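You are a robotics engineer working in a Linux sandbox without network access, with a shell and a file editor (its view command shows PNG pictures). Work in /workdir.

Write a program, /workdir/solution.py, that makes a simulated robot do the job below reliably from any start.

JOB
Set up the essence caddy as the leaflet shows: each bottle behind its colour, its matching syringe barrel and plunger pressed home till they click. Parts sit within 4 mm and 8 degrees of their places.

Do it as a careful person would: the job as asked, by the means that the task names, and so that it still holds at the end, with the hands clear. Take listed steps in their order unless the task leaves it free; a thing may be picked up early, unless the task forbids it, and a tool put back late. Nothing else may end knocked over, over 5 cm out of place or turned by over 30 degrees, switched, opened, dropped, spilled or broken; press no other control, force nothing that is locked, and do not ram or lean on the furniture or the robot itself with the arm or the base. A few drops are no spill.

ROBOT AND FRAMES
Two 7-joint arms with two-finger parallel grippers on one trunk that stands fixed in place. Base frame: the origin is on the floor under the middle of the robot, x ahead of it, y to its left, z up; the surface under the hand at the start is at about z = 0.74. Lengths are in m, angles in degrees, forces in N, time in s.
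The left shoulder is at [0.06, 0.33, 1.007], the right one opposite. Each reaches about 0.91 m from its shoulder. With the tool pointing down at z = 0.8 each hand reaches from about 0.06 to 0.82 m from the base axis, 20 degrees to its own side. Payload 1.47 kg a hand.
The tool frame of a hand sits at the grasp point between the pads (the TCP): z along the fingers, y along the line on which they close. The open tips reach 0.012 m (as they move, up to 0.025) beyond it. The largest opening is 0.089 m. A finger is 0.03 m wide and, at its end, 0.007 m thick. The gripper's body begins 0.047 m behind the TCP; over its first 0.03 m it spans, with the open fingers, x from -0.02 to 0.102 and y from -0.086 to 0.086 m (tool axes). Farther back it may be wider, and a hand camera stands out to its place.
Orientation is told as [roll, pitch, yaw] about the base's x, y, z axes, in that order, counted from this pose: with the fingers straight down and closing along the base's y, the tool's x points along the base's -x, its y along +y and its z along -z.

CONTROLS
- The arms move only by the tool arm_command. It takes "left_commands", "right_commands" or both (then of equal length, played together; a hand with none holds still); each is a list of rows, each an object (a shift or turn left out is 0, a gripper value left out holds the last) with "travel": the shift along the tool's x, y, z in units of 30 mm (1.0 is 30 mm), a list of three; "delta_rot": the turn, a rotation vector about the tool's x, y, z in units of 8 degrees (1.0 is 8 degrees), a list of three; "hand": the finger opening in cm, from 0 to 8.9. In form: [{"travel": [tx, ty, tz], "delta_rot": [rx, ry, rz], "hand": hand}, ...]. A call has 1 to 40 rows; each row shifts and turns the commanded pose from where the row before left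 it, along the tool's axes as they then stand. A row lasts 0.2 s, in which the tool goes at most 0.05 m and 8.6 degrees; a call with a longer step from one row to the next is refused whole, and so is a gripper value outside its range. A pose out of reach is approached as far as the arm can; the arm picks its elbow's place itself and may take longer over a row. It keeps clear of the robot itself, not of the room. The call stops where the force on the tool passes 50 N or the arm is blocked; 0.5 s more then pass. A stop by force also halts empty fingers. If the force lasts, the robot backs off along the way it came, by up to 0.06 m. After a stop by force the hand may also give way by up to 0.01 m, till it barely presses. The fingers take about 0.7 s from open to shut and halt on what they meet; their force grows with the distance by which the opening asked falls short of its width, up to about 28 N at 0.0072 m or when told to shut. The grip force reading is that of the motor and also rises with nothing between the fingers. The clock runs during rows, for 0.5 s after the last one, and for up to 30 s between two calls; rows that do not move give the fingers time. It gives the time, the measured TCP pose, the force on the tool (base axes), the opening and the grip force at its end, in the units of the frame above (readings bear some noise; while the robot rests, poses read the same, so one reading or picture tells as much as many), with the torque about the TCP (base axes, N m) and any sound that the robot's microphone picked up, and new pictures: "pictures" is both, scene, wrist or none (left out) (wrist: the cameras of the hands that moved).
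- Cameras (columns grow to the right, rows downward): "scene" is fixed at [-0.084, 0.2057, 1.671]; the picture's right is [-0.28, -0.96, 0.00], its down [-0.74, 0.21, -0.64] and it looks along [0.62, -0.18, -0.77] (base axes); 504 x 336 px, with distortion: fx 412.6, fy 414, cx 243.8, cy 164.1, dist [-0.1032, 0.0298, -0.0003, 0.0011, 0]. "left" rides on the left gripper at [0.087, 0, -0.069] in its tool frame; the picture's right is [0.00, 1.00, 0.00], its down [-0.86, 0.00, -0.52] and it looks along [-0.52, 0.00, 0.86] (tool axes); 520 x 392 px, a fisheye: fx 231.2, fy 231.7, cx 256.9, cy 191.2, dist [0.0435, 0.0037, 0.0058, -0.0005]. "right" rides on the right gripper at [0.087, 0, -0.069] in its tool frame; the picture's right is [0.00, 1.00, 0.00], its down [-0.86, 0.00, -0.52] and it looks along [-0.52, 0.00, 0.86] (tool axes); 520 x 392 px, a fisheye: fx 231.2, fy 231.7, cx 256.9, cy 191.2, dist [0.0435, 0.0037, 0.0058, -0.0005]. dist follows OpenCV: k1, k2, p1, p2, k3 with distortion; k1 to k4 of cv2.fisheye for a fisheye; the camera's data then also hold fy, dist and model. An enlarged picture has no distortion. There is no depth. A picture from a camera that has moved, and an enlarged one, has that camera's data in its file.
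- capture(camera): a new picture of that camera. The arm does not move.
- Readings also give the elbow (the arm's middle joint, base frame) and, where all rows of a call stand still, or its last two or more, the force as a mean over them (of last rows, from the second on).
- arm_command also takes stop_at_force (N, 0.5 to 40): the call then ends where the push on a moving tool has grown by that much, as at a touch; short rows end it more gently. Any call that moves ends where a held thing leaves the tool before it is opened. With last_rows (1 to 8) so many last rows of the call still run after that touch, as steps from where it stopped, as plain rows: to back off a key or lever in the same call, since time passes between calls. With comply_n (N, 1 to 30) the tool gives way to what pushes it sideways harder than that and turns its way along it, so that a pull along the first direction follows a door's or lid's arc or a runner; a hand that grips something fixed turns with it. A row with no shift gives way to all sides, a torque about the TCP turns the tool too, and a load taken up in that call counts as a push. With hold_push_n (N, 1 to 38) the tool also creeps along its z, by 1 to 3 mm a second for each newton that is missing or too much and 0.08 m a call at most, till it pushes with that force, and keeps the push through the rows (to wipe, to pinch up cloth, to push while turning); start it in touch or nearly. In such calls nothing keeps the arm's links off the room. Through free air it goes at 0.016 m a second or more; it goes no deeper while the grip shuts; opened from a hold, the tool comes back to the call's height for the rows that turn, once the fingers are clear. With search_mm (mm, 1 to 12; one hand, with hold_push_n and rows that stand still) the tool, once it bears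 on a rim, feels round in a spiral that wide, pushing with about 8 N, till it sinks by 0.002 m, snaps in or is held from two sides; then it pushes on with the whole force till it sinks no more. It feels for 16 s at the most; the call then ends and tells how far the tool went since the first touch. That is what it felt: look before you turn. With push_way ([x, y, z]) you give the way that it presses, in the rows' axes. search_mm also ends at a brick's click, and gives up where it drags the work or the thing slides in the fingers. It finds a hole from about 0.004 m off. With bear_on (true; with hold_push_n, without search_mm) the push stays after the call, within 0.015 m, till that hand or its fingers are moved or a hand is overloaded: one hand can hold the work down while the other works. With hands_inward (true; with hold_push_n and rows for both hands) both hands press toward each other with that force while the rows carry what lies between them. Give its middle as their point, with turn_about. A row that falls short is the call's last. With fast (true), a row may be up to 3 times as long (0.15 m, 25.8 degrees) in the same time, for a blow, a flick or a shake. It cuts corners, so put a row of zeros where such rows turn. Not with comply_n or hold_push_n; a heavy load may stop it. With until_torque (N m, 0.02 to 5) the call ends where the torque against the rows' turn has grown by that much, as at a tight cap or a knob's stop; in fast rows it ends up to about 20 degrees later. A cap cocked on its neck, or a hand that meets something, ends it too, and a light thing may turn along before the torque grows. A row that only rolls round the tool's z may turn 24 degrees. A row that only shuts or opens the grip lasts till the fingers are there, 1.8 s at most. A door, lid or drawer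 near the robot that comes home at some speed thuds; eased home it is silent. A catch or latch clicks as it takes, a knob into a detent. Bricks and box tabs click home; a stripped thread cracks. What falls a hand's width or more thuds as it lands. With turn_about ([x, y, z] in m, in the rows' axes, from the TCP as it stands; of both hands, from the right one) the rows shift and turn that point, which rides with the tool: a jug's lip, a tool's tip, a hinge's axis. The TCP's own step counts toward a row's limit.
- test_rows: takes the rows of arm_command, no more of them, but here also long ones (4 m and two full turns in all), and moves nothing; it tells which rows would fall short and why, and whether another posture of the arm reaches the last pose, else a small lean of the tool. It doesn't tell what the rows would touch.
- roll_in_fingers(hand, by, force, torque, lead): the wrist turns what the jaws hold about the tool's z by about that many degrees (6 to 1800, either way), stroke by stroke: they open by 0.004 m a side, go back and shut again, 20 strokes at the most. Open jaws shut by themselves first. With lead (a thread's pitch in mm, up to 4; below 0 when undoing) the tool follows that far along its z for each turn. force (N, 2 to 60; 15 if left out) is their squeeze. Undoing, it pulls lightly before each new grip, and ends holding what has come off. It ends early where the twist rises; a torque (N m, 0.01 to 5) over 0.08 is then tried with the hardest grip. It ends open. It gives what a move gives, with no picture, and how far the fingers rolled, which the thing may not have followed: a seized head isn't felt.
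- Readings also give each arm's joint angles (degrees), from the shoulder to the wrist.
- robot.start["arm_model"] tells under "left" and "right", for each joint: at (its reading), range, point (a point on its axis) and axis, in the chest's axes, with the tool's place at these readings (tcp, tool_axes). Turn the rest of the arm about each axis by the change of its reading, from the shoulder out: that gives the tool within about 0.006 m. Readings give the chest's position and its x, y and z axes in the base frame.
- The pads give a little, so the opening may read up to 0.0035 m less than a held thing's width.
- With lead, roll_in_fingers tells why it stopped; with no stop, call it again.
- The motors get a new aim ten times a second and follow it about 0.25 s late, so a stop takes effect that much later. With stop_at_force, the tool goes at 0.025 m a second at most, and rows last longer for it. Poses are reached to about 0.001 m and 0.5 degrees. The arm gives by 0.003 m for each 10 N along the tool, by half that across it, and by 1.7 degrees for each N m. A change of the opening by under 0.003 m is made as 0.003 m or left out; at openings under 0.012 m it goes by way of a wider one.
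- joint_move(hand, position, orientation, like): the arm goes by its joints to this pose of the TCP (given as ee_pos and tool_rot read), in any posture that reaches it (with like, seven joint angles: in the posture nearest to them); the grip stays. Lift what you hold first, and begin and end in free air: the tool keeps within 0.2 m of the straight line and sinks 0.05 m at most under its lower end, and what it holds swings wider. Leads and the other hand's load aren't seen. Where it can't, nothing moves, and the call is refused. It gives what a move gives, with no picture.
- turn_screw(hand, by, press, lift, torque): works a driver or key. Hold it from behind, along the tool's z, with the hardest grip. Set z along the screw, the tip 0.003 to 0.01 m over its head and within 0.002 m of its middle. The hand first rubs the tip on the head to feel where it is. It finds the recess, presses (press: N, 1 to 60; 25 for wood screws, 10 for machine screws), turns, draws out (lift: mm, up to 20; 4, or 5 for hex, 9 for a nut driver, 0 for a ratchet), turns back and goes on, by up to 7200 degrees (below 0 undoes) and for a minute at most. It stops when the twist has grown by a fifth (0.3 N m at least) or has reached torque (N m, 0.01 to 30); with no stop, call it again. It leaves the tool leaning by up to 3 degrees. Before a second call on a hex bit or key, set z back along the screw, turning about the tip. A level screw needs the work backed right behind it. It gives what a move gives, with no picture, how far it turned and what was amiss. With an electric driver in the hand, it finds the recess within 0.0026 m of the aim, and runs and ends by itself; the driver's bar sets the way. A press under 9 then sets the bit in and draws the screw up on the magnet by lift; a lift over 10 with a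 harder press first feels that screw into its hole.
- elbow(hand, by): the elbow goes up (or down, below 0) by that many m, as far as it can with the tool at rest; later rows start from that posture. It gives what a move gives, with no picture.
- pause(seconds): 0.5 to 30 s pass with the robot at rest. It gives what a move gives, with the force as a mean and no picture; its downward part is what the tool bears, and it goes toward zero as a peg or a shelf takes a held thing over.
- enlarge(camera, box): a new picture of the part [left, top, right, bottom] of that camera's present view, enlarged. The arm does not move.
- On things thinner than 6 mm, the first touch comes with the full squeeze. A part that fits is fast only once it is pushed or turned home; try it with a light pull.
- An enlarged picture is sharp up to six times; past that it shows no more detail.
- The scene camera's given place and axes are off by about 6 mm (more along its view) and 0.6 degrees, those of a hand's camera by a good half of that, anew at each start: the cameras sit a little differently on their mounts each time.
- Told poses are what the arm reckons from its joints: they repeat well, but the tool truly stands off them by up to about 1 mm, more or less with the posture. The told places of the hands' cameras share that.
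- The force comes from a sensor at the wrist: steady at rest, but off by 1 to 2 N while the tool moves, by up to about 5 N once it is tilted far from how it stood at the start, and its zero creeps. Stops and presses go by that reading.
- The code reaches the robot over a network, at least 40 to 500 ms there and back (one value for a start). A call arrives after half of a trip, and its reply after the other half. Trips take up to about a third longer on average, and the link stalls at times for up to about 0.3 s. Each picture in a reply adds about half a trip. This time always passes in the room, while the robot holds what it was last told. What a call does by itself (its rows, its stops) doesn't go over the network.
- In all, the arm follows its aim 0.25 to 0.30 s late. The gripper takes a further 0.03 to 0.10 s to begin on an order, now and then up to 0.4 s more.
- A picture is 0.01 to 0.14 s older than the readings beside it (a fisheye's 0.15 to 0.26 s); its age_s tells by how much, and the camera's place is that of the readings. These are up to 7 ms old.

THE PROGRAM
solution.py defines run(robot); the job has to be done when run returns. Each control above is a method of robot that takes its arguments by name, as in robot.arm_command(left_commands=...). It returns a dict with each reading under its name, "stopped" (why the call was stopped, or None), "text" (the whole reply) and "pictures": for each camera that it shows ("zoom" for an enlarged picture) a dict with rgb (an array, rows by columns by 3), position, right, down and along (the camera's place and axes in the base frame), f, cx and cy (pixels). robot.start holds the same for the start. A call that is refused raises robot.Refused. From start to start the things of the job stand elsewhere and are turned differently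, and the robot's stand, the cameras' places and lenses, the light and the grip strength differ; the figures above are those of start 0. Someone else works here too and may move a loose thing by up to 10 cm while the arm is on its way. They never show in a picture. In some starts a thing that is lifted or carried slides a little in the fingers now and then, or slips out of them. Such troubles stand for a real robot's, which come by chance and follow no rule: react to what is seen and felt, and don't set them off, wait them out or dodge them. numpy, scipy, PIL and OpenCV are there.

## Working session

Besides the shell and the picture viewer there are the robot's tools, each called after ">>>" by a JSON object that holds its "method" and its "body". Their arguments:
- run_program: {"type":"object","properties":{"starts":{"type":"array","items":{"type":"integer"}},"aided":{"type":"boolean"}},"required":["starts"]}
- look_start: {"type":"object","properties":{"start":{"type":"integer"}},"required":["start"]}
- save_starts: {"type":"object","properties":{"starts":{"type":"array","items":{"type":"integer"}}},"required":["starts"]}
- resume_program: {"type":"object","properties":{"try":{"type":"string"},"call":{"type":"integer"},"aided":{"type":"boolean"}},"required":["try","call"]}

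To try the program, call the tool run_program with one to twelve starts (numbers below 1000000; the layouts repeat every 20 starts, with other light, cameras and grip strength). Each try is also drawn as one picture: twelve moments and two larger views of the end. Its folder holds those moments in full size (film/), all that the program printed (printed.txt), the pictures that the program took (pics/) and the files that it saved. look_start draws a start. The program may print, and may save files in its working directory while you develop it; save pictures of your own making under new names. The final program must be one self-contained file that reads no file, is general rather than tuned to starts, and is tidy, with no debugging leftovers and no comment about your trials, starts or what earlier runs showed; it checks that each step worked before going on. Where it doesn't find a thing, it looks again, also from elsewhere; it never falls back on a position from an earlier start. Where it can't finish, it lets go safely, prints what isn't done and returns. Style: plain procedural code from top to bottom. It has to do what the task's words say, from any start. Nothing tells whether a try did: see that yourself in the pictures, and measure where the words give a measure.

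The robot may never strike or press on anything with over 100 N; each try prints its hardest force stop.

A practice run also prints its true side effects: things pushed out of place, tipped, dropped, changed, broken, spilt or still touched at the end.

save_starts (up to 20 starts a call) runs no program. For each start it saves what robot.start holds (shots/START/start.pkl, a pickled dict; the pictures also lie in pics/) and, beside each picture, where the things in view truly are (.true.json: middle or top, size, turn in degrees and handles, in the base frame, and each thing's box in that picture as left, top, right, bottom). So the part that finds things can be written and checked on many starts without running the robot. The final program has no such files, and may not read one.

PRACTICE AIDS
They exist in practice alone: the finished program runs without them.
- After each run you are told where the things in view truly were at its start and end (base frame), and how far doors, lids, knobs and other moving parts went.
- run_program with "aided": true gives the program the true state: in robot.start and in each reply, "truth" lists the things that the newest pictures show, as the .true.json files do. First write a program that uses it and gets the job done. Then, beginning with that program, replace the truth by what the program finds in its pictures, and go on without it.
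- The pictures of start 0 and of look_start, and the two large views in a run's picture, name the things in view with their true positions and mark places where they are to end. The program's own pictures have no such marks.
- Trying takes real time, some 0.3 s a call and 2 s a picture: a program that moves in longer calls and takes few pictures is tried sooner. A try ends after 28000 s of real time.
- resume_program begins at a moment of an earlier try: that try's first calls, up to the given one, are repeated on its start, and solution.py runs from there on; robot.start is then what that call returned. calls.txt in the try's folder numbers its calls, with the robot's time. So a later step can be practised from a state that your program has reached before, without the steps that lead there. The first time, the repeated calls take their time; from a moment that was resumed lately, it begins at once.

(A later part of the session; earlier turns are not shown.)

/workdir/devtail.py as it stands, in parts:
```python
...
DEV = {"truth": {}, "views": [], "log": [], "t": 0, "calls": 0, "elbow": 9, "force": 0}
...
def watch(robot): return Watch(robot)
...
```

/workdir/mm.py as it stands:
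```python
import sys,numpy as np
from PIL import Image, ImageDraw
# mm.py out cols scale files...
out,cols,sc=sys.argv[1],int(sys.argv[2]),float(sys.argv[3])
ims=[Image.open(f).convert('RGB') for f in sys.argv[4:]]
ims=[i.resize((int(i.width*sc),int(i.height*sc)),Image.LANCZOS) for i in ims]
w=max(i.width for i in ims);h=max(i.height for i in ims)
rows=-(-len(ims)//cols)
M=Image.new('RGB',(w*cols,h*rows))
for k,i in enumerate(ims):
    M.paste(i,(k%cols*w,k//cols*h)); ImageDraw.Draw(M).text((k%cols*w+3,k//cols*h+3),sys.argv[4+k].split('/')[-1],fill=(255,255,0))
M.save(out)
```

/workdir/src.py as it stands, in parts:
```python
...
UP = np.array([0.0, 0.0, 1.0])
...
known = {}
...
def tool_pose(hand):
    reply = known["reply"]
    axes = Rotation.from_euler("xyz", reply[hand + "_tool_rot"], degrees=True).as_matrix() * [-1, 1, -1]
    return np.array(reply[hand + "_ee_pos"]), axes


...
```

>>> {"method": "run_program", "body": {"starts": [42,43,44,45,46,47,48,50], "aided": true}}

```text
start 42: the program ran to its end; ended at 157 s after 88 calls; force stops 0; side effects: none; picture: runs/014_start42/film.png
truly, at the start (base frame, m): marble essence caddy middle [0.364, 0.038, 0.755], turned -84.0 degrees; red essence bottle middle [0.307, 0.219, 0.784], turned 157.0 degrees; blue essence bottle middle [0.383, 0.204, 0.784], turned 70.0 degrees; orange essence bottle middle [0.443, 0.398, 0.784], turned 90.0 degrees; red syringe barrel middle [0.345, -0.185, 0.782], turned -88.0 degrees; red syringe plunger middle [0.397, -0.183, 0.785], turned -88.0 degrees; blue syringe barrel middle [0.347, -0.231, 0.79], turned -88.0 degrees; blue syringe plunger middle [0.395, -0.137, 0.793], turned -88.0 degrees; orange syringe barrel middle [0.343, -0.139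, 0.796], turned -88.0 degrees; orange syringe plunger middle [0.399, -0.229, 0.799], turned -88.0 degrees; syringe block middle [0.371, -0.184, 0.76], turned -88.0 degrees; light switch rocker middle [0.685, 0.1, 1.193], turned to 7.0 degrees (shut -7.0, open 7.0); essence caddy leaflet middle [0.561, 0.06, 0.873], turned -90.0 degrees
truly, at the end (base frame, m): marble essence caddy middle [0.364, 0.038, 0.755], turned -84.0 degrees; red essence bottle middle [0.413, 0.238, 0.762], turned -24.0 degrees; blue essence bottle middle [0.376, 0.038, 0.792], turned 89.0 degrees; orange essence bottle middle [0.382, -0.033, 0.792], turned 32.0 degrees; red syringe barrel middle [0.345, -0.185, 0.782], turned -88.0 degrees; red syringe plunger middle [0.397, -0.183, 0.785], turned -88.0 degrees; blue syringe barrel middle [0.347, -0.231, 0.79], turned -88.0 degrees; blue syringe plunger middle [0.395, -0.137, 0.793], turned -88.0 degrees; orange syringe barrel middle [0.343, -0.139, 0.796], turned -88.0 degrees; orange syringe plunger middle [0.399, -0.229, 0.799], turned -88.0 degrees; essence caddy leaflet middle [0.561, 0.06, 0.873], turned -90.0 degrees; scrap tray middle [0.295, 0.53, 0.752], turned -90.0 degrees; syringe block middle [0.371, -0.184, 0.76], turned -88.0 degrees; white spray pump middle [0.405, 0.58, 0.802], turned -90.0 degrees; pump block middle [0.405, 0.58, 0.786], turned -90.0 degrees
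truly, parts that move: light switch rocker turns from -7 (shut) to 7 (open) degrees: 7 at the start, 7 to 7 on the way, 7 at the end
                 ~~^^^^^^^^^^^^^^^^^^^^^^^^^^^^^^^^^^^^^^^^^^^^^^^^^^^^^^^^^^^^^^
  File "solution.py", line 768, in go
    ok = real_go(robot, hand, place, angles, within)
  File "solution.py", line 105, in go
    done = play(robot, hand, rows + [{}])
  File "solution.py", line 83, in play
    reply = known["reply"] = robot.arm_command(**{hand + "_commands": rows[first:first + 40]}, **options)
                             ~~~~~~~~~~~~~~~~~^^^^^^^^^^^^^^^^^^^^^^^^^^^^^^^^^^^^^^^^^^^^^^^^^^^^^^^^^^^
  File "solution.py", line 762, in call
    raise RuntimeError("trouble")
RuntimeError: trouble

start 43: the program ran to its end; ended at 455 s after 283 calls; force stops 0; side effects: none; picture: runs/014_start43/film.png
truly, at the start (base frame, m): marble essence caddy middle [0.389, 0.107, 0.755], turned -117.0 degrees; red essence bottle middle [0.326, 0.293, 0.784], turned -80.0 degrees; blue essence bottle middle [0.398, 0.292, 0.784], turned -106.0 degrees; orange essence bottle middle [0.465, 0.396, 0.784], turned 117.0 degrees; red syringe barrel middle [0.31, -0.112, 0.782], turned -82.0 degrees; red syringe plunger middle [0.362, -0.105, 0.785], turned -82.0 degrees; blue syringe barrel middle [0.316, -0.158, 0.79], turned -82.0 degrees; blue syringe plunger middle [0.356, -0.06, 0.793], turned -82.0 degrees; orange syringe barrel middle [0.304, -0.066, 0.796], turned -82.0 degrees; orange syringe plunger middle [0.368, -0.151, 0.799], turned -82.0 degrees; syringe block middle [0.336, -0.109, 0.76], turned -82.0 degrees; essence caddy leaflet middle [0.612, 0.089, 0.873], turned -89.0 degrees; light switch rocker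 middle [0.735, 0.15, 1.193], turned to 7.0 degrees (shut -7.0, open 7.0)
truly, at the end (base frame, m): marble essence caddy middle [0.389, 0.107, 0.755], turned -117.0 degrees; red essence bottle middle [0.432, 0.165, 0.792], turned -6.0 degrees; blue essence bottle middle [0.4, 0.101, 0.792], turned -90.0 degrees; orange essence bottle middle [0.367, 0.038, 0.792], turned 64.0 degrees; red syringe barrel middle [0.432, 0.165, 0.862], turned -12.0 degrees; red syringe plunger middle [0.432, 0.165, 0.878], turned -68.0 degrees; blue syringe barrel middle [0.4, 0.101, 0.87], turned 6.0 degrees; blue syringe plunger middle [0.4, 0.101, 0.886], turned -31.0 degrees; orange syringe barrel middle [0.367, 0.038, 0.876], turned -10.0 degrees; orange syringe plunger middle [0.367, 0.038, 0.892], turned -114.0 degrees; white spray pump middle [0.455, 0.63, 0.802], turned -90.0 degrees; pump block middle [0.455, 0.63, 0.786], turned -90.0 degrees; scrap tray middle [0.345, 0.58, 0.752], turned -90.0 degrees; light switch rocker middle [0.735, 0.15, 1.193], turned to 7.0 degrees (shut -7.0, open 7.0); syringe block middle [0.336, -0.109, 0.76], turned -82.0 degrees
truly, parts that move: light switch rocker turns from -7 (shut) to 7 (open) degrees: 7 at the start, 7 to 7 on the way, 7 at the end

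start 44: the program ran to its end; ended at 177 s after 112 calls; force stops 0; side effects: essence barrel orange is still touched; picture: runs/014_start44/film.png
truly, at the start (base frame, m): marble essence caddy middle [0.456, 0.043, 0.755], turned 71.0 degrees; red essence bottle middle [0.362, 0.265, 0.784], turned -67.0 degrees; blue essence bottle middle [0.441, 0.24, 0.784], turned 149.0 degrees; orange essence bottle middle [0.393, 0.336, 0.784], turned 13.0 degrees; red syringe barrel middle [0.448, -0.169, 0.782], turned -98.0 degrees; red syringe plunger middle [0.5, -0.177, 0.785], turned -98.0 degrees; blue syringe barrel middle [0.442, -0.215, 0.79], turned -98.0 degrees; blue syringe plunger middle [0.507, -0.132, 0.793], turned -98.0 degrees; orange syringe barrel middle [0.455, -0.124, 0.796], turned -98.0 degrees; orange syringe plunger middle [0.493, -0.223, 0.799], turned -98.0 degrees; essence caddy leaflet middle [0.653, 0.096, 0.873], turned -89.0 degrees; syringe block middle [0.474, -0.173, 0.76], turned -98.0 degrees; light switch rocker middle [0.785, 0.1, 1.193], turned to 7.0 degrees (shut -7.0, open 7.0); white spray pump middle [0.505, 0.58, 0.802], turned -90.0 degrees; scrap tray middle [0.395, 0.53, 0.752], turned -90.0 degrees; pump block middle [0.505, 0.58, 0.786], turned -90.0 degrees
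truly, at the end (base frame, m): marble essence caddy middle [0.456, 0.043, 0.755], turned 71.0 degrees; red essence bottle middle [0.422, -0.022, 0.792], turned -169.0 degrees; blue essence bottle middle [0.445, 0.046, 0.792], turned 96.0 degrees; orange essence bottle middle [0.359, 0.398, 0.784], turned 12.0 degrees; red syringe barrel middle [0.448, -0.169, 0.782], turned -98.0 degrees; red syringe plunger middle [0.5, -0.177, 0.785], turned -98.0 degrees; blue syringe barrel middle [0.442, -0.215, 0.79], turned -98.0 degrees; blue syringe plunger middle [0.507, -0.132, 0.793], turned -98.0 degrees; orange syringe barrel middle [0.427, 0.074, 0.922], turned -78.0 degrees; orange syringe plunger middle [0.493, -0.223, 0.799], turned -98.0 degrees; essence caddy leaflet middle [0.653, 0.096, 0.873], turned -89.0 degrees; syringe block middle [0.474, -0.173, 0.76], turned -98.0 degrees; white spray pump middle [0.505, 0.58, 0.802], turned -90.0 degrees; scrap tray middle [0.395, 0.53, 0.752], turned -90.0 degrees; pump block middle [0.505, 0.58, 0.786], turned -90.0 degrees; light switch rocker middle [0.785, 0.1, 1.193], turned to 7.0 degrees (shut -7.0, open 7.0)
truly, parts that move: light switch rocker turns from -7 (shut) to 7 (open) degrees: 7 at the start, 7 to 7 on the way, 7 at the end
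Traceback (most recent call last):
  File "solution.py", line 775, in run
    real_run(robot)
    ~~~~~~~~^^^^^^^
  File "solution.py", line 716, in run
    put_in(robot, (kind, colour), *held)
    ~~~~~~^^^^^^^^^^^^^^^^^^^^^^^^^^^^^^
  File "solution.py", line 645, in put_in
    over = target + (length + 0.015) * UP - axes @ grip[0]
           ~~~~~~~^~~~~~~~~~~~~~~~~~~~~~~
TypeError: unsupported operand type(s) for +: 'NoneType' and 'float'

start 45: the program ran to its end; ended at 173 s after 106 calls; force stops 0; side effects: essence barrel orange is still touched; picture: runs/014_start45/film.png
truly, at the start (base frame, m): marble essence caddy middle [0.462, 0.045, 0.755], turned -98.0 degrees; red essence bottle middle [0.394, 0.256, 0.784], turned -72.0 degrees; blue essence bottle middle [0.465, 0.226, 0.784], turned -75.0 degrees; orange essence bottle middle [0.436, 0.35, 0.784], turned 53.0 degrees; red syringe barrel middle [0.415, -0.161, 0.782], turned -86.0 degrees; red syringe plunger middle [0.467, -0.157, 0.785], turned -86.0 degrees; blue syringe barrel middle [0.418, -0.207, 0.79], turned -86.0 degrees; blue syringe plunger middle [0.463, -0.111, 0.793], turned -86.0 degrees; orange syringe barrel middle [0.412, -0.115, 0.796], turned -86.0 degrees; orange syringe plunger middle [0.47, -0.203, 0.799], turned -86.0 degrees; essence caddy leaflet middle [0.645, 0.017, 0.873], turned -88.0 degrees; syringe block middle [0.441, -0.159, 0.76], turned -86.0 degrees; light switch rocker middle [0.785, 0.1, 1.193], turned to 7.0 degrees (shut -7.0, open 7.0)
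truly, at the end (base frame, m): marble essence caddy middle [0.462, 0.045, 0.755], turned -98.0 degrees; red essence bottle middle [0.484, 0.115, 0.792], turned -76.0 degrees; blue essence bottle middle [0.474, 0.043, 0.792], turned -116.0 degrees; orange essence bottle middle [0.483, 0.289, 0.784], turned 54.0 degrees; red syringe barrel middle [0.415, -0.161, 0.782], turned -86.0 degrees; red syringe plunger middle [0.467, -0.157, 0.785], turned -86.0 degrees; blue syringe barrel middle [0.418, -0.207, 0.79], turned -86.0 degrees; blue syringe plunger middle [0.463, -0.111, 0.793], turned -86.0 degrees; orange syringe barrel middle [0.416, -0.061, 0.922], turned -90.0 degrees; orange syringe plunger middle [0.47, -0.203, 0.799], turned -86.0 degrees; syringe block middle [0.441, -0.159, 0.76], turned -86.0 degrees; essence caddy leaflet middle [0.645, 0.017, 0.873], turned -88.0 degrees; white spray pump middle [0.505, 0.58, 0.802], turned -90.0 degrees; scrap tray middle [0.395, 0.53, 0.752], turned -90.0 degrees; pump block middle [0.505, 0.58, 0.786], turned -90.0 degrees
truly, parts that move: light switch rocker turns from -7 (shut) to 7 (open) degrees: 7 at the start, 7 to 7 on the way, 7 at the end
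Traceback (most recent call last):
  File "solution.py", line 775, in run
    real_run(robot)
    ~~~~~~~~^^^^^^^
  File "solution.py", line 716, in run
    put_in(robot, (kind, colour), *held)
    ~~~~~~^^^^^^^^^^^^^^^^^^^^^^^^^^^^^^
  File "solution.py", line 645, in put_in
    over = target + (length + 0.015) * UP - axes @ grip[0]
           ~~~~~~~^~~~~~~~~~~~~~~~~~~~~~~
TypeError: unsupported operand type(s) for +: 'NoneType' and 'float'

start 46: the program ran to its end; ended at 544 s after 280 calls; force stops 0; side effects: none; picture: runs/014_start46/film.png
truly, at the start (base frame, m): marble essence caddy middle [0.376, 0.038, 0.755], turned -86.0 degrees; red essence bottle middle [0.246, 0.117, 0.784], turned 150.0 degrees; blue essence bottle middle [0.377, 0.212, 0.784], turned -37.0 degrees; orange essence bottle middle [0.333, 0.308, 0.784], turned -82.0 degrees; red syringe barrel middle [0.278, -0.17, 0.782], turned -101.0 degrees; red syringe plunger middle [0.329, -0.18, 0.785], turned -101.0 degrees; blue syringe barrel middle [0.269, -0.215, 0.79], turned -101.0 degrees; blue syringe plunger middle [0.338, -0.135, 0.793], turned -101.0 degrees; orange syringe barrel middle [0.287, -0.125, 0.796], turned -101.0 degrees; orange syringe plunger middle [0.32, -0.225, 0.799], turned -101.0 degrees; essence caddy leaflet middle [0.557, 0.045, 0.873], turned -91.0 degrees; syringe block middle [0.304, -0.175, 0.76], turned -101.0 degrees
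truly, at the end (base frame, m): marble essence caddy middle [0.376, 0.038, 0.755], turned -86.0 degrees; red essence bottle middle [0.382, 0.111, 0.792], turned -124.0 degrees; blue essence bottle middle [0.386, 0.039, 0.792], turned -30.0 degrees; orange essence bottle middle [0.393, -0.033, 0.792], turned -35.0 degrees; red syringe barrel middle [0.382, 0.111, 0.862], turned -173.0 degrees; red syringe plunger middle [0.382, 0.111, 0.878], turned -23.0 degrees; blue syringe barrel middle [0.386, 0.039, 0.87], turned 159.0 degrees; blue syringe plunger middle [0.386, 0.039, 0.886], turned -117.0 degrees; orange syringe barrel middle [0.393, -0.033, 0.876], turned 179.0 degrees; orange syringe plunger middle [0.393, -0.033, 0.892], turned -1.0 degrees; white spray pump middle [0.405, 0.58, 0.802], turned -90.0 degrees; pump block middle [0.405, 0.58, 0.786], turned -90.0 degrees; scrap tray middle [0.295, 0.53, 0.752], turned -90.0 degrees; syringe block middle [0.304, -0.175, 0.76], turned -101.0 degrees

start 47: the program ran to its end; ended at 532 s after 277 calls; force stops 0; side effects: none; picture: runs/014_start47/film.png
truly, at the start (base frame, m): marble essence caddy middle [0.378, -0.022, 0.755], turned -83.0 degrees; red essence bottle middle [0.313, 0.164, 0.784], turned 125.0 degrees; blue essence bottle middle [0.469, 0.174, 0.784], turned -76.0 degrees; orange essence bottle middle [0.363, 0.286, 0.784], turned -81.0 degrees; red syringe barrel middle [0.34, -0.256, 0.782], turned -62.0 degrees; red syringe plunger middle [0.386, -0.231, 0.785], turned -62.0 degrees; blue syringe barrel middle [0.362, -0.296, 0.79], turned -62.0 degrees; blue syringe plunger middle [0.365, -0.191, 0.793], turned -62.0 degrees; orange syringe barrel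 middle [0.319, -0.215, 0.796], turned -62.0 degrees; orange syringe plunger middle [0.408, -0.272, 0.799], turned -62.0 degrees; essence caddy leaflet middle [0.555, -0.093, 0.873], turned -90.0 degrees; syringe block middle [0.363, -0.244, 0.76], turned -62.0 degrees
truly, at the end (base frame, m): marble essence caddy middle [0.378, -0.022, 0.755], turned -83.0 degrees; red essence bottle middle [0.379, 0.05, 0.792], turned 58.0 degrees; blue essence bottle middle [0.389, -0.02, 0.792], turned -102.0 degrees; orange essence bottle middle [0.399, -0.092, 0.792], turned -74.0 degrees; red syringe barrel middle [0.379, 0.05, 0.862], turned 62.0 degrees; red syringe plunger middle [0.379, 0.05, 0.878], turned 19.0 degrees; blue syringe barrel middle [0.389, -0.02, 0.87], turned 47.0 degrees; blue syringe plunger middle [0.389, -0.02, 0.886], turned 36.0 degrees; orange syringe barrel middle [0.399, -0.092, 0.876], turned 78.0 degrees; orange syringe plunger middle [0.399, -0.092, 0.892], turned -4.0 degrees; white spray pump middle [0.405, 0.48, 0.802], turned -90.0 degrees; pump block middle [0.405, 0.48, 0.786], turned -90.0 degrees; syringe block middle [0.363, -0.244, 0.76], turned -62.0 degrees; scrap tray middle [0.295, 0.43, 0.752], turned -90.0 degrees; perfume flacon leaflet middle [0.56, 0.62, 0.873], turned -90.0 degrees; perfume flacon middle [0.39, 0.62, 0.787], turned -90.0 degrees

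start 48: the program ran to its end; ended at 88 s after 58 calls; force stops 0; side effects: essence orange on the floor; picture: runs/014_start48/film.png
truly, at the start (base frame, m): marble essence caddy middle [0.549, 0.05, 0.755], turned -83.0 degrees; red essence bottle middle [0.527, 0.296, 0.784], turned -63.0 degrees; blue essence bottle middle [0.527, 0.216, 0.784], turned -101.0 degrees; orange essence bottle middle [0.517, 0.391, 0.784], turned -59.0 degrees; red syringe barrel middle [0.496, -0.169, 0.782], turned -100.0 degrees; red syringe plunger middle [0.548, -0.178, 0.785], turned -100.0 degrees; blue syringe barrel middle [0.489, -0.214, 0.79], turned -100.0 degrees; blue syringe plunger middle [0.555, -0.132, 0.793], turned -100.0 degrees; orange syringe barrel middle [0.504, -0.124, 0.796], turned -100.0 degrees; orange syringe plunger middle [0.54, -0.223, 0.799], turned -100.0 degrees; syringe block middle [0.522, -0.173, 0.76], turned -100.0 degrees; essence caddy leaflet middle [0.743, 0.071, 0.873], turned -92.0 degrees
truly, at the end (base frame, m): marble essence caddy middle [0.549, 0.05, 0.755], turned -83.0 degrees; red essence bottle middle [0.527, 0.296, 0.784], turned -63.0 degrees; blue essence bottle middle [0.527, 0.216, 0.784], turned -101.0 degrees; orange essence bottle middle [0.101, 0.243, 0.022], turned -95.0 degrees; red syringe barrel middle [0.496, -0.169, 0.782], turned -100.0 degrees; red syringe plunger middle [0.548, -0.178, 0.785], turned -100.0 degrees; blue syringe barrel middle [0.489, -0.214, 0.79], turned -100.0 degrees; blue syringe plunger middle [0.555, -0.132, 0.793], turned -100.0 degrees; orange syringe barrel middle [0.504, -0.124, 0.796], turned -100.0 degrees; orange syringe plunger middle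 [0.54, -0.223, 0.799], turned -100.0 degrees; scrap tray middle [0.497, 0.535, 0.752], turned -90.0 degrees; white spray pump middle [0.605, 0.58, 0.802], turned -90.0 degrees; pump block middle [0.605, 0.58, 0.786], turned -90.0 degrees; perfume flacon middle [0.59, 0.72, 0.787], turned -90.0 degrees; syringe block middle [0.522, -0.173, 0.76], turned -100.0 degrees; perfume flacon leaflet middle [0.76, 0.72, 0.873], turned -90.0 degrees
olution.py", line 610, in take
    slide(robot, hand, [(0.045 * UP, 0.008)])
    ~~~~~^^^^^^^^^^^^^^^^^^^^^^^^^^^^^^^^^^^^
  File "solution.py", line 119, in slide
    return play(robot, hand, rows + [{}], **({"stop_at_force": touch} if touch else {}))
  File "solution.py", line 83, in play
    reply = known["reply"] = robot.arm_command(**{hand + "_commands": rows[first:first + 40]}, **options)
                             ~~~~~~~~~~~~~~~~~^^^^^^^^^^^^^^^^^^^^^^^^^^^^^^^^^^^^^^^^^^^^^^^^^^^^^^^^^^^
  File "solution.py", line 762, in call
    raise RuntimeError("trouble")
RuntimeError: trouble

start 50: the program ran to its end; ended at 39 s after 18 calls; force stops 0; side effects: none; picture: runs/014_start50/film.png
truly, at the start (base frame, m): marble essence caddy middle [0.338, 0.104, 0.755], turned -112.0 degrees; red essence bottle middle [0.262, 0.283, 0.784], turned -94.0 degrees; blue essence bottle middle [0.338, 0.294, 0.784], turned 64.0 degrees; orange essence bottle middle [0.43, 0.412, 0.784], turned -66.0 degrees; red syringe barrel middle [0.253, -0.125, 0.782], turned -87.0 degrees; red syringe plunger middle [0.305, -0.122, 0.785], turned -87.0 degrees; blue syringe barrel middle [0.255, -0.171, 0.79], turned -87.0 degrees; blue syringe plunger middle [0.302, -0.076, 0.793], turned -87.0 degrees; orange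 syringe barrel middle [0.251, -0.079, 0.796], turned -87.0 degrees; orange syringe plunger middle [0.307, -0.168, 0.799], turned -87.0 degrees; essence caddy leaflet middle [0.563, 0.107, 0.873], turned -90.0 degrees; syringe block middle [0.279, -0.124, 0.76], turned -87.0 degrees; white spray pump middle [0.405, 0.63, 0.802], turned -90.0 degrees
truly, at the end (base frame, m): marble essence caddy middle [0.338, 0.104, 0.755], turned -112.0 degrees; red essence bottle middle [0.262, 0.283, 0.784], turned -94.0 degrees; blue essence bottle middle [0.338, 0.294, 0.784], turned 64.0 degrees; orange essence bottle middle [0.43, 0.412, 0.784], turned -66.0 degrees; red syringe barrel middle [0.253, -0.125, 0.782], turned -87.0 degrees; red syringe plunger middle [0.305, -0.122, 0.785], turned -87.0 degrees; blue syringe barrel middle [0.255, -0.171, 0.79], turned -87.0 degrees; blue syringe plunger middle [0.302, -0.076, 0.793], turned -87.0 degrees; orange syringe barrel middle [0.251, -0.079, 0.796], turned -87.0 degrees; orange syringe plunger middle [0.307, -0.168, 0.799], turned -87.0 degrees; syringe block middle [0.279, -0.124, 0.76], turned -87.0 degrees; essence caddy leaflet middle [0.563, 0.107, 0.873], turned -90.0 degrees; white spray pump middle [0.405, 0.63, 0.802], turned -90.0 degrees; pump block middle [0.405, 0.63, 0.786], turned -90.0 degrees; scrap tray middle [0.295, 0.58, 0.752], turned -90.0 degrees
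Traceback (most recent call last):
  File "solution.py", line 775, in run
    real_run(robot)
    ~~~~~~~~^^^^^^^
  File "solution.py", line 696, in run
    known["tops"][kind, colour] = spot_part(views, (kind, colour), (0.55, 0.2 * SIDE[hand]), (0.42, 0.42))[0]
                                  ~~~~~~~~~~~~~~~~~~~~~~~~~~~~~~~~~~~~~~~~~~~~~~~~~~~~~~~~~~~~~~~~~~~~~~~~^^^
IndexError: list index out of range
```

```bash
cd /workdir; for r in 42 48; do echo == $r; grep -v "spot\|^ *File\|^ *~\|^    [a-z]" runs/014_start$r/log.txt | tail -32 | grep -v "^right\|^chest" | cut -c1-230; done; tail -8 runs/014_start48/calls.txt | cut -c1-200
```

```text
== 42
128.7 #70     ! stopped in row 11 (left hand): the force on the tool changed by as much as was asked None
128.7 #70   foot 0.7481 [0.3, -0.1, -0.2]
132.1 #72 plan ('bottle', 'red') cost 2.6 [[66.0, 0.0, 15.0], [-45.0, 0.0, 15.0]]
137.5 #75 top ('bottle', 'red') score 1.00 share 1.00 ERR [ 0.1 -0.5 -0. ] true tilt 0
148.5 #81 grip ('bottle', 'red') 0.0269
152.5 #83     ! stopped in row 4 (left hand): the held thing left the tool thud
152.5 #83 time: 152.5
left_ee_pos: [0.3061, 0.2158, 0.9631]
left_tool_rot: [-0.2, 14.9, -113.7]
left_contact_force: [0.4, 0.5, 0.0]
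left_torque: [-0.08, 0.06, 0.0]
left_grip_width: 0.0
left_grasp_force: 15.0
left_joint angles: [-7.1, -48.8, 36.5, 151.3, 12.5, 70.7, 81.4]
left_elbow: [-0.127, 0.275, 1.232]
left joints allow a turn about the tool's z of: [350.0, -130.0]
heard: thud
stopped in row 4 (left hand): the held thing left the tool; the commanded pose is now the measured one
152.5 #83 Traceback (most recent call last):
RuntimeError: trouble

152.5 #83 END calls 83 pictures 23 lowest elbow 1.1791 real 179
== 48
 52.0 #33 plan ('bottle', 'orange') cost 0.0 [[7.0, 0.0, 15.0], [-35.0, 0.0, 15.0]]
 57.8 #34 TRUTH MOVED orange essence bottle [0.517, 0.391, 0.784] [0.454, 0.41, 0.784]
 57.8 #35 top ('bottle', 'orange') score 0.00 share 0.00 ERR [ 30.5 -53.5  -0. ] true tilt 0
 69.0 #45 plan ('bottle', 'orange') cost 0.0 [[11.0, 0.0, 15.0], [-35.0, 0.0, 15.0]]
 74.0 #47 top ('bottle', 'orange') score 1.00 share 1.00 ERR [ 0.3 -0.4 -0. ] true tilt 0
 82.8 #52 grip ('bottle', 'orange') 0.0269
 84.7 #53     ! stopped in row 7 (left hand): the held thing left the tool None
 84.7 #53 time: 84.7
left_ee_pos: [0.4524, 0.4091, 0.883]
left_tool_rot: [-0.1, 15.2, -168.6]
left_contact_force: [0.1, 0.0, -0.2]
left_torque: [-0.01, -0.01, -0.01]
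left_grip_width: 0.0
left_grasp_force: 12.9
left_joint angles: [-58.5, -21.8, 49.6, 151.4, 31.3, 31.1, -22.7]
left_elbow: [0.0539, 0.2432, 1.2921]
left joints allow a turn about the tool's z of: [170.0, -220.0]
stopped in row 7 (left hand): the held thing left the tool; the commanded pose is now the measured one
 84.7 #53 Traceback (most recent call last):
RuntimeError: trouble

 84.7 #53 END calls 53 pictures 22 lowest elbow 1.1699 real 101
51 81.5 s arm_command
52 82.8 s arm_command
53 84.7 s arm_command
54 84.9 s capture
55 85.1 s capture
56 85.3 s capture
57 88.0 s pause
58 88.2 s capture
```

```bash
cd /workdir && for r in 44 45; do echo == $r; grep -v "spot\|^ *File\|^ *~\|^    [a-z]" runs/014_start$r/log.txt | head -14 | cut -c1-200; done; grep -h "FAILED\|END" runs/014_*/log.txt | cut -c1-220; ls runs/014_start48 runs/014_start48/pics | tr '\n' ' '
```

```text
== 44
 30.8 #18 caddy 3 share 0.94 ERR [-0.2 -1. ] 0.0 [-3.4  0.4 -2.2  1.7 -7.4  0.4]
 50.4 #33 caddy 3 share 0.97 ERR [-0.6 -0.2] 0.6 [ 2.1  1.1  0.7 -3.8 -1.6 -1.3]
 50.4 #33 plan ('bottle', 'orange') cost 0.7 [[-39.0, 0.0, 15.0], [-28.0, 0.0, 15.0]]
 54.9 #35 top ('bottle', 'orange') score 1.00 share 1.00 ERR [-1.  -0.3 -0. ] true tilt 0
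 58.1 #37 TRUTH MOVED orange essence bottle [0.393, 0.336, 0.784] [0.359, 0.398, 0.784]
 63.9 #40 grip ('bottle', 'orange') 0.0
 69.2 #44 caddy 1 share 0.95 ERR [-1.3 -0.2] 0.5 [ 2.1  1.1  0.7 -3.8 -1.6 -1.3]
 74.3 #49 held ('bottle', 'orange') share 0.03 shift [-4.5 -9.2 -1.4] tilt [0.4 0.1] ERR [ 107.3 -273.5   45.8] true tilt 0
 77.9 #50   mouth True foot 0.7656 [-0.5, 0.1, 0.0]
 81.5 #51   foot 0.7434 [-0.8, 0.2, 0.1]
 84.7 #53 plan ('bottle', 'blue') cost 0.2 [[-13.0, 0.0, 15.0], [-66.0, 0.0, 15.0]]
 87.8 #56 top ('bottle', 'blue') score 1.00 share 1.00 ERR [-0.4  0.  -0. ] true tilt 0
 99.5 #64 grip ('bottle', 'blue') 0.0266
105.1 #68 caddy 1 share 0.98 ERR [-1.1 -0.5] 0.5 [ 2.1  1.1  0.7 -3.8 -1.6 -1.3]
== 45
 31.5 #18 caddy 3 share 0.92 ERR [ 1.  -0.7] -0.2 [-2.3  2.7 -0.1  2.1  2.1  2.7]
 51.8 #33 caddy 3 share 0.95 ERR [ 0.1 -0.1] -0.1 [ 0.4 -0.7  2.2 -1.   3.7  3.5]
 51.8 #33 plan ('bottle', 'orange') cost 0.1 [[-7.0, 0.0, 15.0], [-42.0, 0.0, 15.0]]
 57.1 #35 top ('bottle', 'orange') score 1.00 share 1.00 ERR [-1.   0.1 -0. ] true tilt 0
 61.5 #38 TRUTH MOVED orange essence bottle [0.436, 0.35, 0.784] [0.477, 0.297, 0.784]
 66.2 #40 grip ('bottle', 'orange') 0.0
 72.5 #44 caddy 1 share 0.95 ERR [-0.1  0. ] -0.2 [ 0.4 -0.7  2.2 -1.   3.7  3.5]
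 77.9 #49 held ('bottle', 'orange') share 0.06 shift [ 3.7 -2.2 -3.7] tilt [2.  2.6] ERR [ -18.7 -318.5   50.4] true tilt 0
 81.7 #50   mouth True foot 0.7648 [0.0, -0.2, 0.0]
 85.3 #51   foot 0.7430 [0.0, -0.4, 0.3]
 88.7 #53 plan ('bottle', 'blue') cost 0.2 [[-14.0, 0.0, 15.0], [-55.0, 0.0, 15.0]]
 92.4 #56 top ('bottle', 'blue') score 1.00 share 1.00 ERR [-1.  0. -0.] true tilt 0
101.1 #61 grip ('bottle', 'blue') 0.0268
106.5 #65 caddy 1 share 0.89 ERR [ 0.2 -0.2] -0.2 [ 0.4 -0.7  2.2 -1.   3.7  3.5]
152.5 #83 END calls 83 pictures 23 lowest elbow 1.1791 real 179
454.6 #283 END calls 283 pictures 43 lowest elbow 1.18 real 503
176.5 #112 END calls 112 pictures 27 lowest elbow 1.175 real 187
172.6 #106 END calls 106 pictures 27 lowest elbow 1.177 real 163
544.2 #280 END calls 280 pictures 43 lowest elbow 1.1779 real 559
531.8 #277 END calls 277 pictures 43 lowest elbow 1.1341 real 555
 84.7 #53 END calls 53 pictures 22 lowest elbow 1.1699 real 101
 38.6 #18 END calls 18 pictures 9 lowest elbow 1.1518 real 43
runs/014_start48: calls.txt film film.png log.txt pics printed.txt solution.py views.pkl  runs/014_start48/pics: 000_left.json 000_left.png 000_right.json 000_right.png 000_scene.json 000_scene.png 008_right.json 008_right.png 010_right.json 010_right.png 013_right.json 013_right.png 015_right.json 015_right.png 018_zoom.json 018_zoom.png 020_zoom.json 020_zoom.png 023_zoom.json 023_zoom.png 027_left.json 027_left.png 029_left.json 029_left.png 031_left.json 031_left.png 034_left.json 034_left.png 036_zoom.json 036_zoom.png 039_zoom.json 039_zoom.png 041_zoom.json 041_zoom.png 044_zoom.json 044_zoom.png 048_left.json 048_left.png 051_left.json 051_left.png 053_left.json 053_left.png 055_left.json 055_left.png 058_zoom.json 058_zoom.png 066_left.json 066_left.png 067_right.json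 067_right.png 068_scene.json 068_scene.png 070_scene.json 070_scene.png 
```

```bash
cd /workdir && ls runs/014_start42/pics | tail -8 | tr '\n' ' '; ls runs/014_start48/film | tr '\n' ' '; python3 mm.py a.png 3 1.0 runs/014_start48/pics/066_left.png runs/014_start48/pics/068_scene.png runs/014_start48/pics/070_scene.png $(ls runs/014_start42/pics/*left.png | tail -1) $(ls runs/014_start42/pics/*scene.png | tail -2)
```

```text
106_left.json 106_left.png 107_right.json 107_right.png 108_scene.json 108_scene.png 110_scene.json 110_scene.png 00_0s.png 01_8s.png 02_20s.png 03_26s.png 04_31s.png 05_44s.png 06_49s.png 07_64s.png 08_74s.png 09_82s.png 10_88s.png 11_88s.png 
```

View /workdir/a.png

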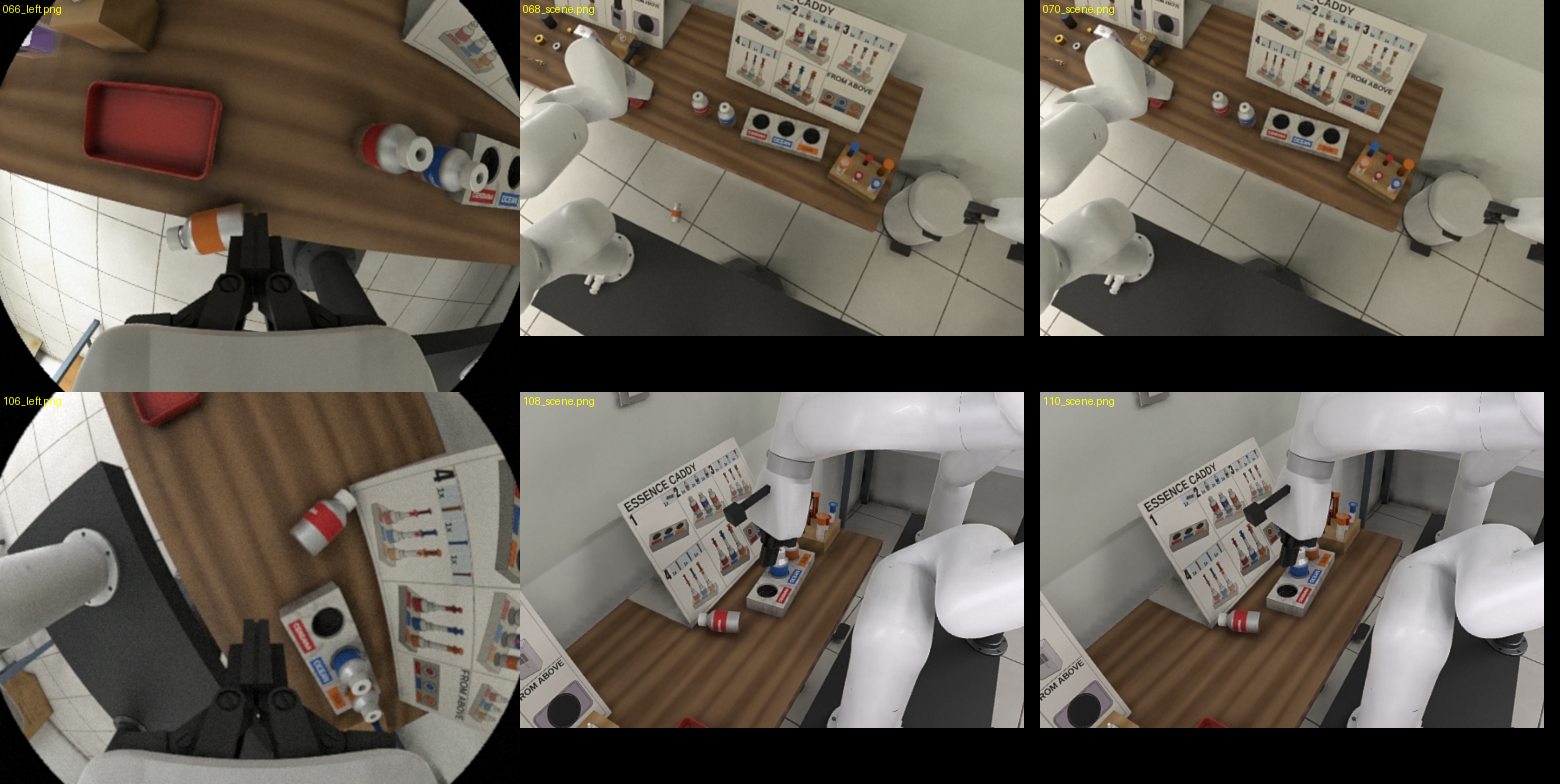

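```bash
cd /workdir && cat > exp.sh <<'EOF'
#!/bin/bash
# exp.sh file : library + experiment as solution.py
cd /workdir; cat src.py devtail.py > solution.py
cat >> solution.py <<'EOT'
def begin(robot):
    robot=watch(robot); DEV["halt"]=0
    known.update(reply=robot.start, heading={"left":0,"right":0}, white={}, mount={}, lens={}, tops={}, placed={}, clicked=False)
    return robot
def tr(r,n):
    t=[t for t in r.get("truth") or [] if t["name"]==n]
    return (t[0]["centre"],t[0]["tilt"]) if t else None
EOT
cat $1 >> solution.py
EOF
chmod +x exp.sh; cat > e1.py <<'EOF'
def run(robot):
    robot=begin(robot); h='left'; R=tool_pose(h)[1]
    for i in range(16):
        r=robot.arm_command(left_commands=[{'travel':(R.T@UP*0.006/0.03).tolist()}],pictures='wrist')
        print(r['time'],r[h+'_ee_pos'][2],r[h+'_grip_width'],r[h+'_grasp_force'],r[h+'_contact_force'],tr(r,'orange essence bottle'),(r['stopped'] or '')[:60],r.get('heard'))
        if r[h+'_grip_width']<0.005: break
    r=robot.capture(camera=h); print(tr(r,'orange essence bottle'))
EOF
./exp.sh e1.py
```

```text
(no output)
```

>>> {"method": "resume_program", "body": {"try": "014_start48", "call": 52, "aided": true}}

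```text
start 48: the program ran to its end; ended at 88 s after 7 calls; force stops 0; side effects: essence orange on the floor; picture: runs/015_start48/film.png
truly, at the start (base frame, m): marble essence caddy middle [0.549, 0.05, 0.755], turned -83.0 degrees; red essence bottle middle [0.527, 0.296, 0.784], turned -63.0 degrees; blue essence bottle middle [0.527, 0.216, 0.784], turned -101.0 degrees; orange essence bottle middle [0.517, 0.391, 0.784], turned -59.0 degrees; red syringe barrel middle [0.496, -0.169, 0.782], turned -100.0 degrees; red syringe plunger middle [0.548, -0.178, 0.785], turned -100.0 degrees; blue syringe barrel middle [0.489, -0.214, 0.79], turned -100.0 degrees; blue syringe plunger middle [0.555, -0.132, 0.793], turned -100.0 degrees; orange syringe barrel middle [0.504, -0.124, 0.796], turned -100.0 degrees; orange syringe plunger middle [0.54, -0.223, 0.799], turned -100.0 degrees; syringe block middle [0.522, -0.173, 0.76], turned -100.0 degrees; essence caddy leaflet middle [0.743, 0.071, 0.873], turned -92.0 degrees
truly, at the end (base frame, m): marble essence caddy middle [0.549, 0.05, 0.755], turned -83.0 degrees; red essence bottle middle [0.527, 0.296, 0.784], turned -63.0 degrees; blue essence bottle middle [0.527, 0.216, 0.784], turned -101.0 degrees; orange essence bottle middle [0.248, 0.409, 0.078], turned 146.0 degrees; red syringe barrel middle [0.496, -0.169, 0.782], turned -100.0 degrees; red syringe plunger middle [0.548, -0.178, 0.785], turned -100.0 degrees; blue syringe barrel middle [0.489, -0.214, 0.79], turned -100.0 degrees; blue syringe plunger middle [0.555, -0.132, 0.793], turned -100.0 degrees; orange syringe barrel middle [0.504, -0.124, 0.796], turned -100.0 degrees; orange syringe plunger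 middle [0.54, -0.223, 0.799], turned -100.0 degrees; scrap tray middle [0.51, 0.563, 0.752], turned -90.0 degrees; white spray pump middle [0.605, 0.58, 0.802], turned -90.0 degrees; pump block middle [0.605, 0.58, 0.786], turned -90.0 degrees; perfume flacon middle [0.59, 0.72, 0.787], turned -90.0 degrees; syringe block middle [0.522, -0.173, 0.76], turned -100.0 degrees; perfume flacon leaflet middle [0.76, 0.72, 0.873], turned -90.0 degrees
83.7 0.8436 0.0269 23.2 [0.0, 0.2, -1.1] ([0.455, 0.41, 0.79], 0)  None
84.6 0.8498 0.0269 22.3 [0.1, 0.1, -1.1] ([0.455, 0.41, 0.796], 0)  None
85.6 0.8559 0.0269 23.0 [0.2, 0.5, -1.0] ([0.454, 0.409, 0.802], 0)  None
86.5 0.862 0.0269 23.0 [0.1, 0.0, -1.3] ([0.455, 0.41, 0.808], 0)  None
87.5 0.8689 0.0265 1.3 [0.2, 0.3, 0.0] ([0.449, 0.453, 0.785], 66)  None
88.1 0.8692 0.0 13.5 [0.2, -0.1, 0.2] ([0.371, 0.434, 0.729], 112) stopped in row 1 (left hand): the held thing left the tool;  None
([0.327, 0.433, 0.386], 124)
```

```bash
cd /workdir && ls runs/015_start48/pics/*.png | tail -5 | tr '\n' ' '; python3 mm.py a.png 3 1.0 $(ls runs/015_start48/pics/*left.png | tail -4 | head -3) $(ls runs/015_start48/film/*.png | tail -5 | head -3); ls runs/015_start48/film
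```

```text
runs/015_start48/pics/068_left.png runs/015_start48/pics/069_left.png runs/015_start48/pics/070_left.png runs/015_start48/pics/072_left.png runs/015_start48/pics/073_left.png 00_0s.png
01_8s.png
02_20s.png
03_26s.png
04_31s.png
05_37s.png
06_49s.png
07_58s.png
08_64s.png
09_74s.png
10_88s.png
11_88s.png
```

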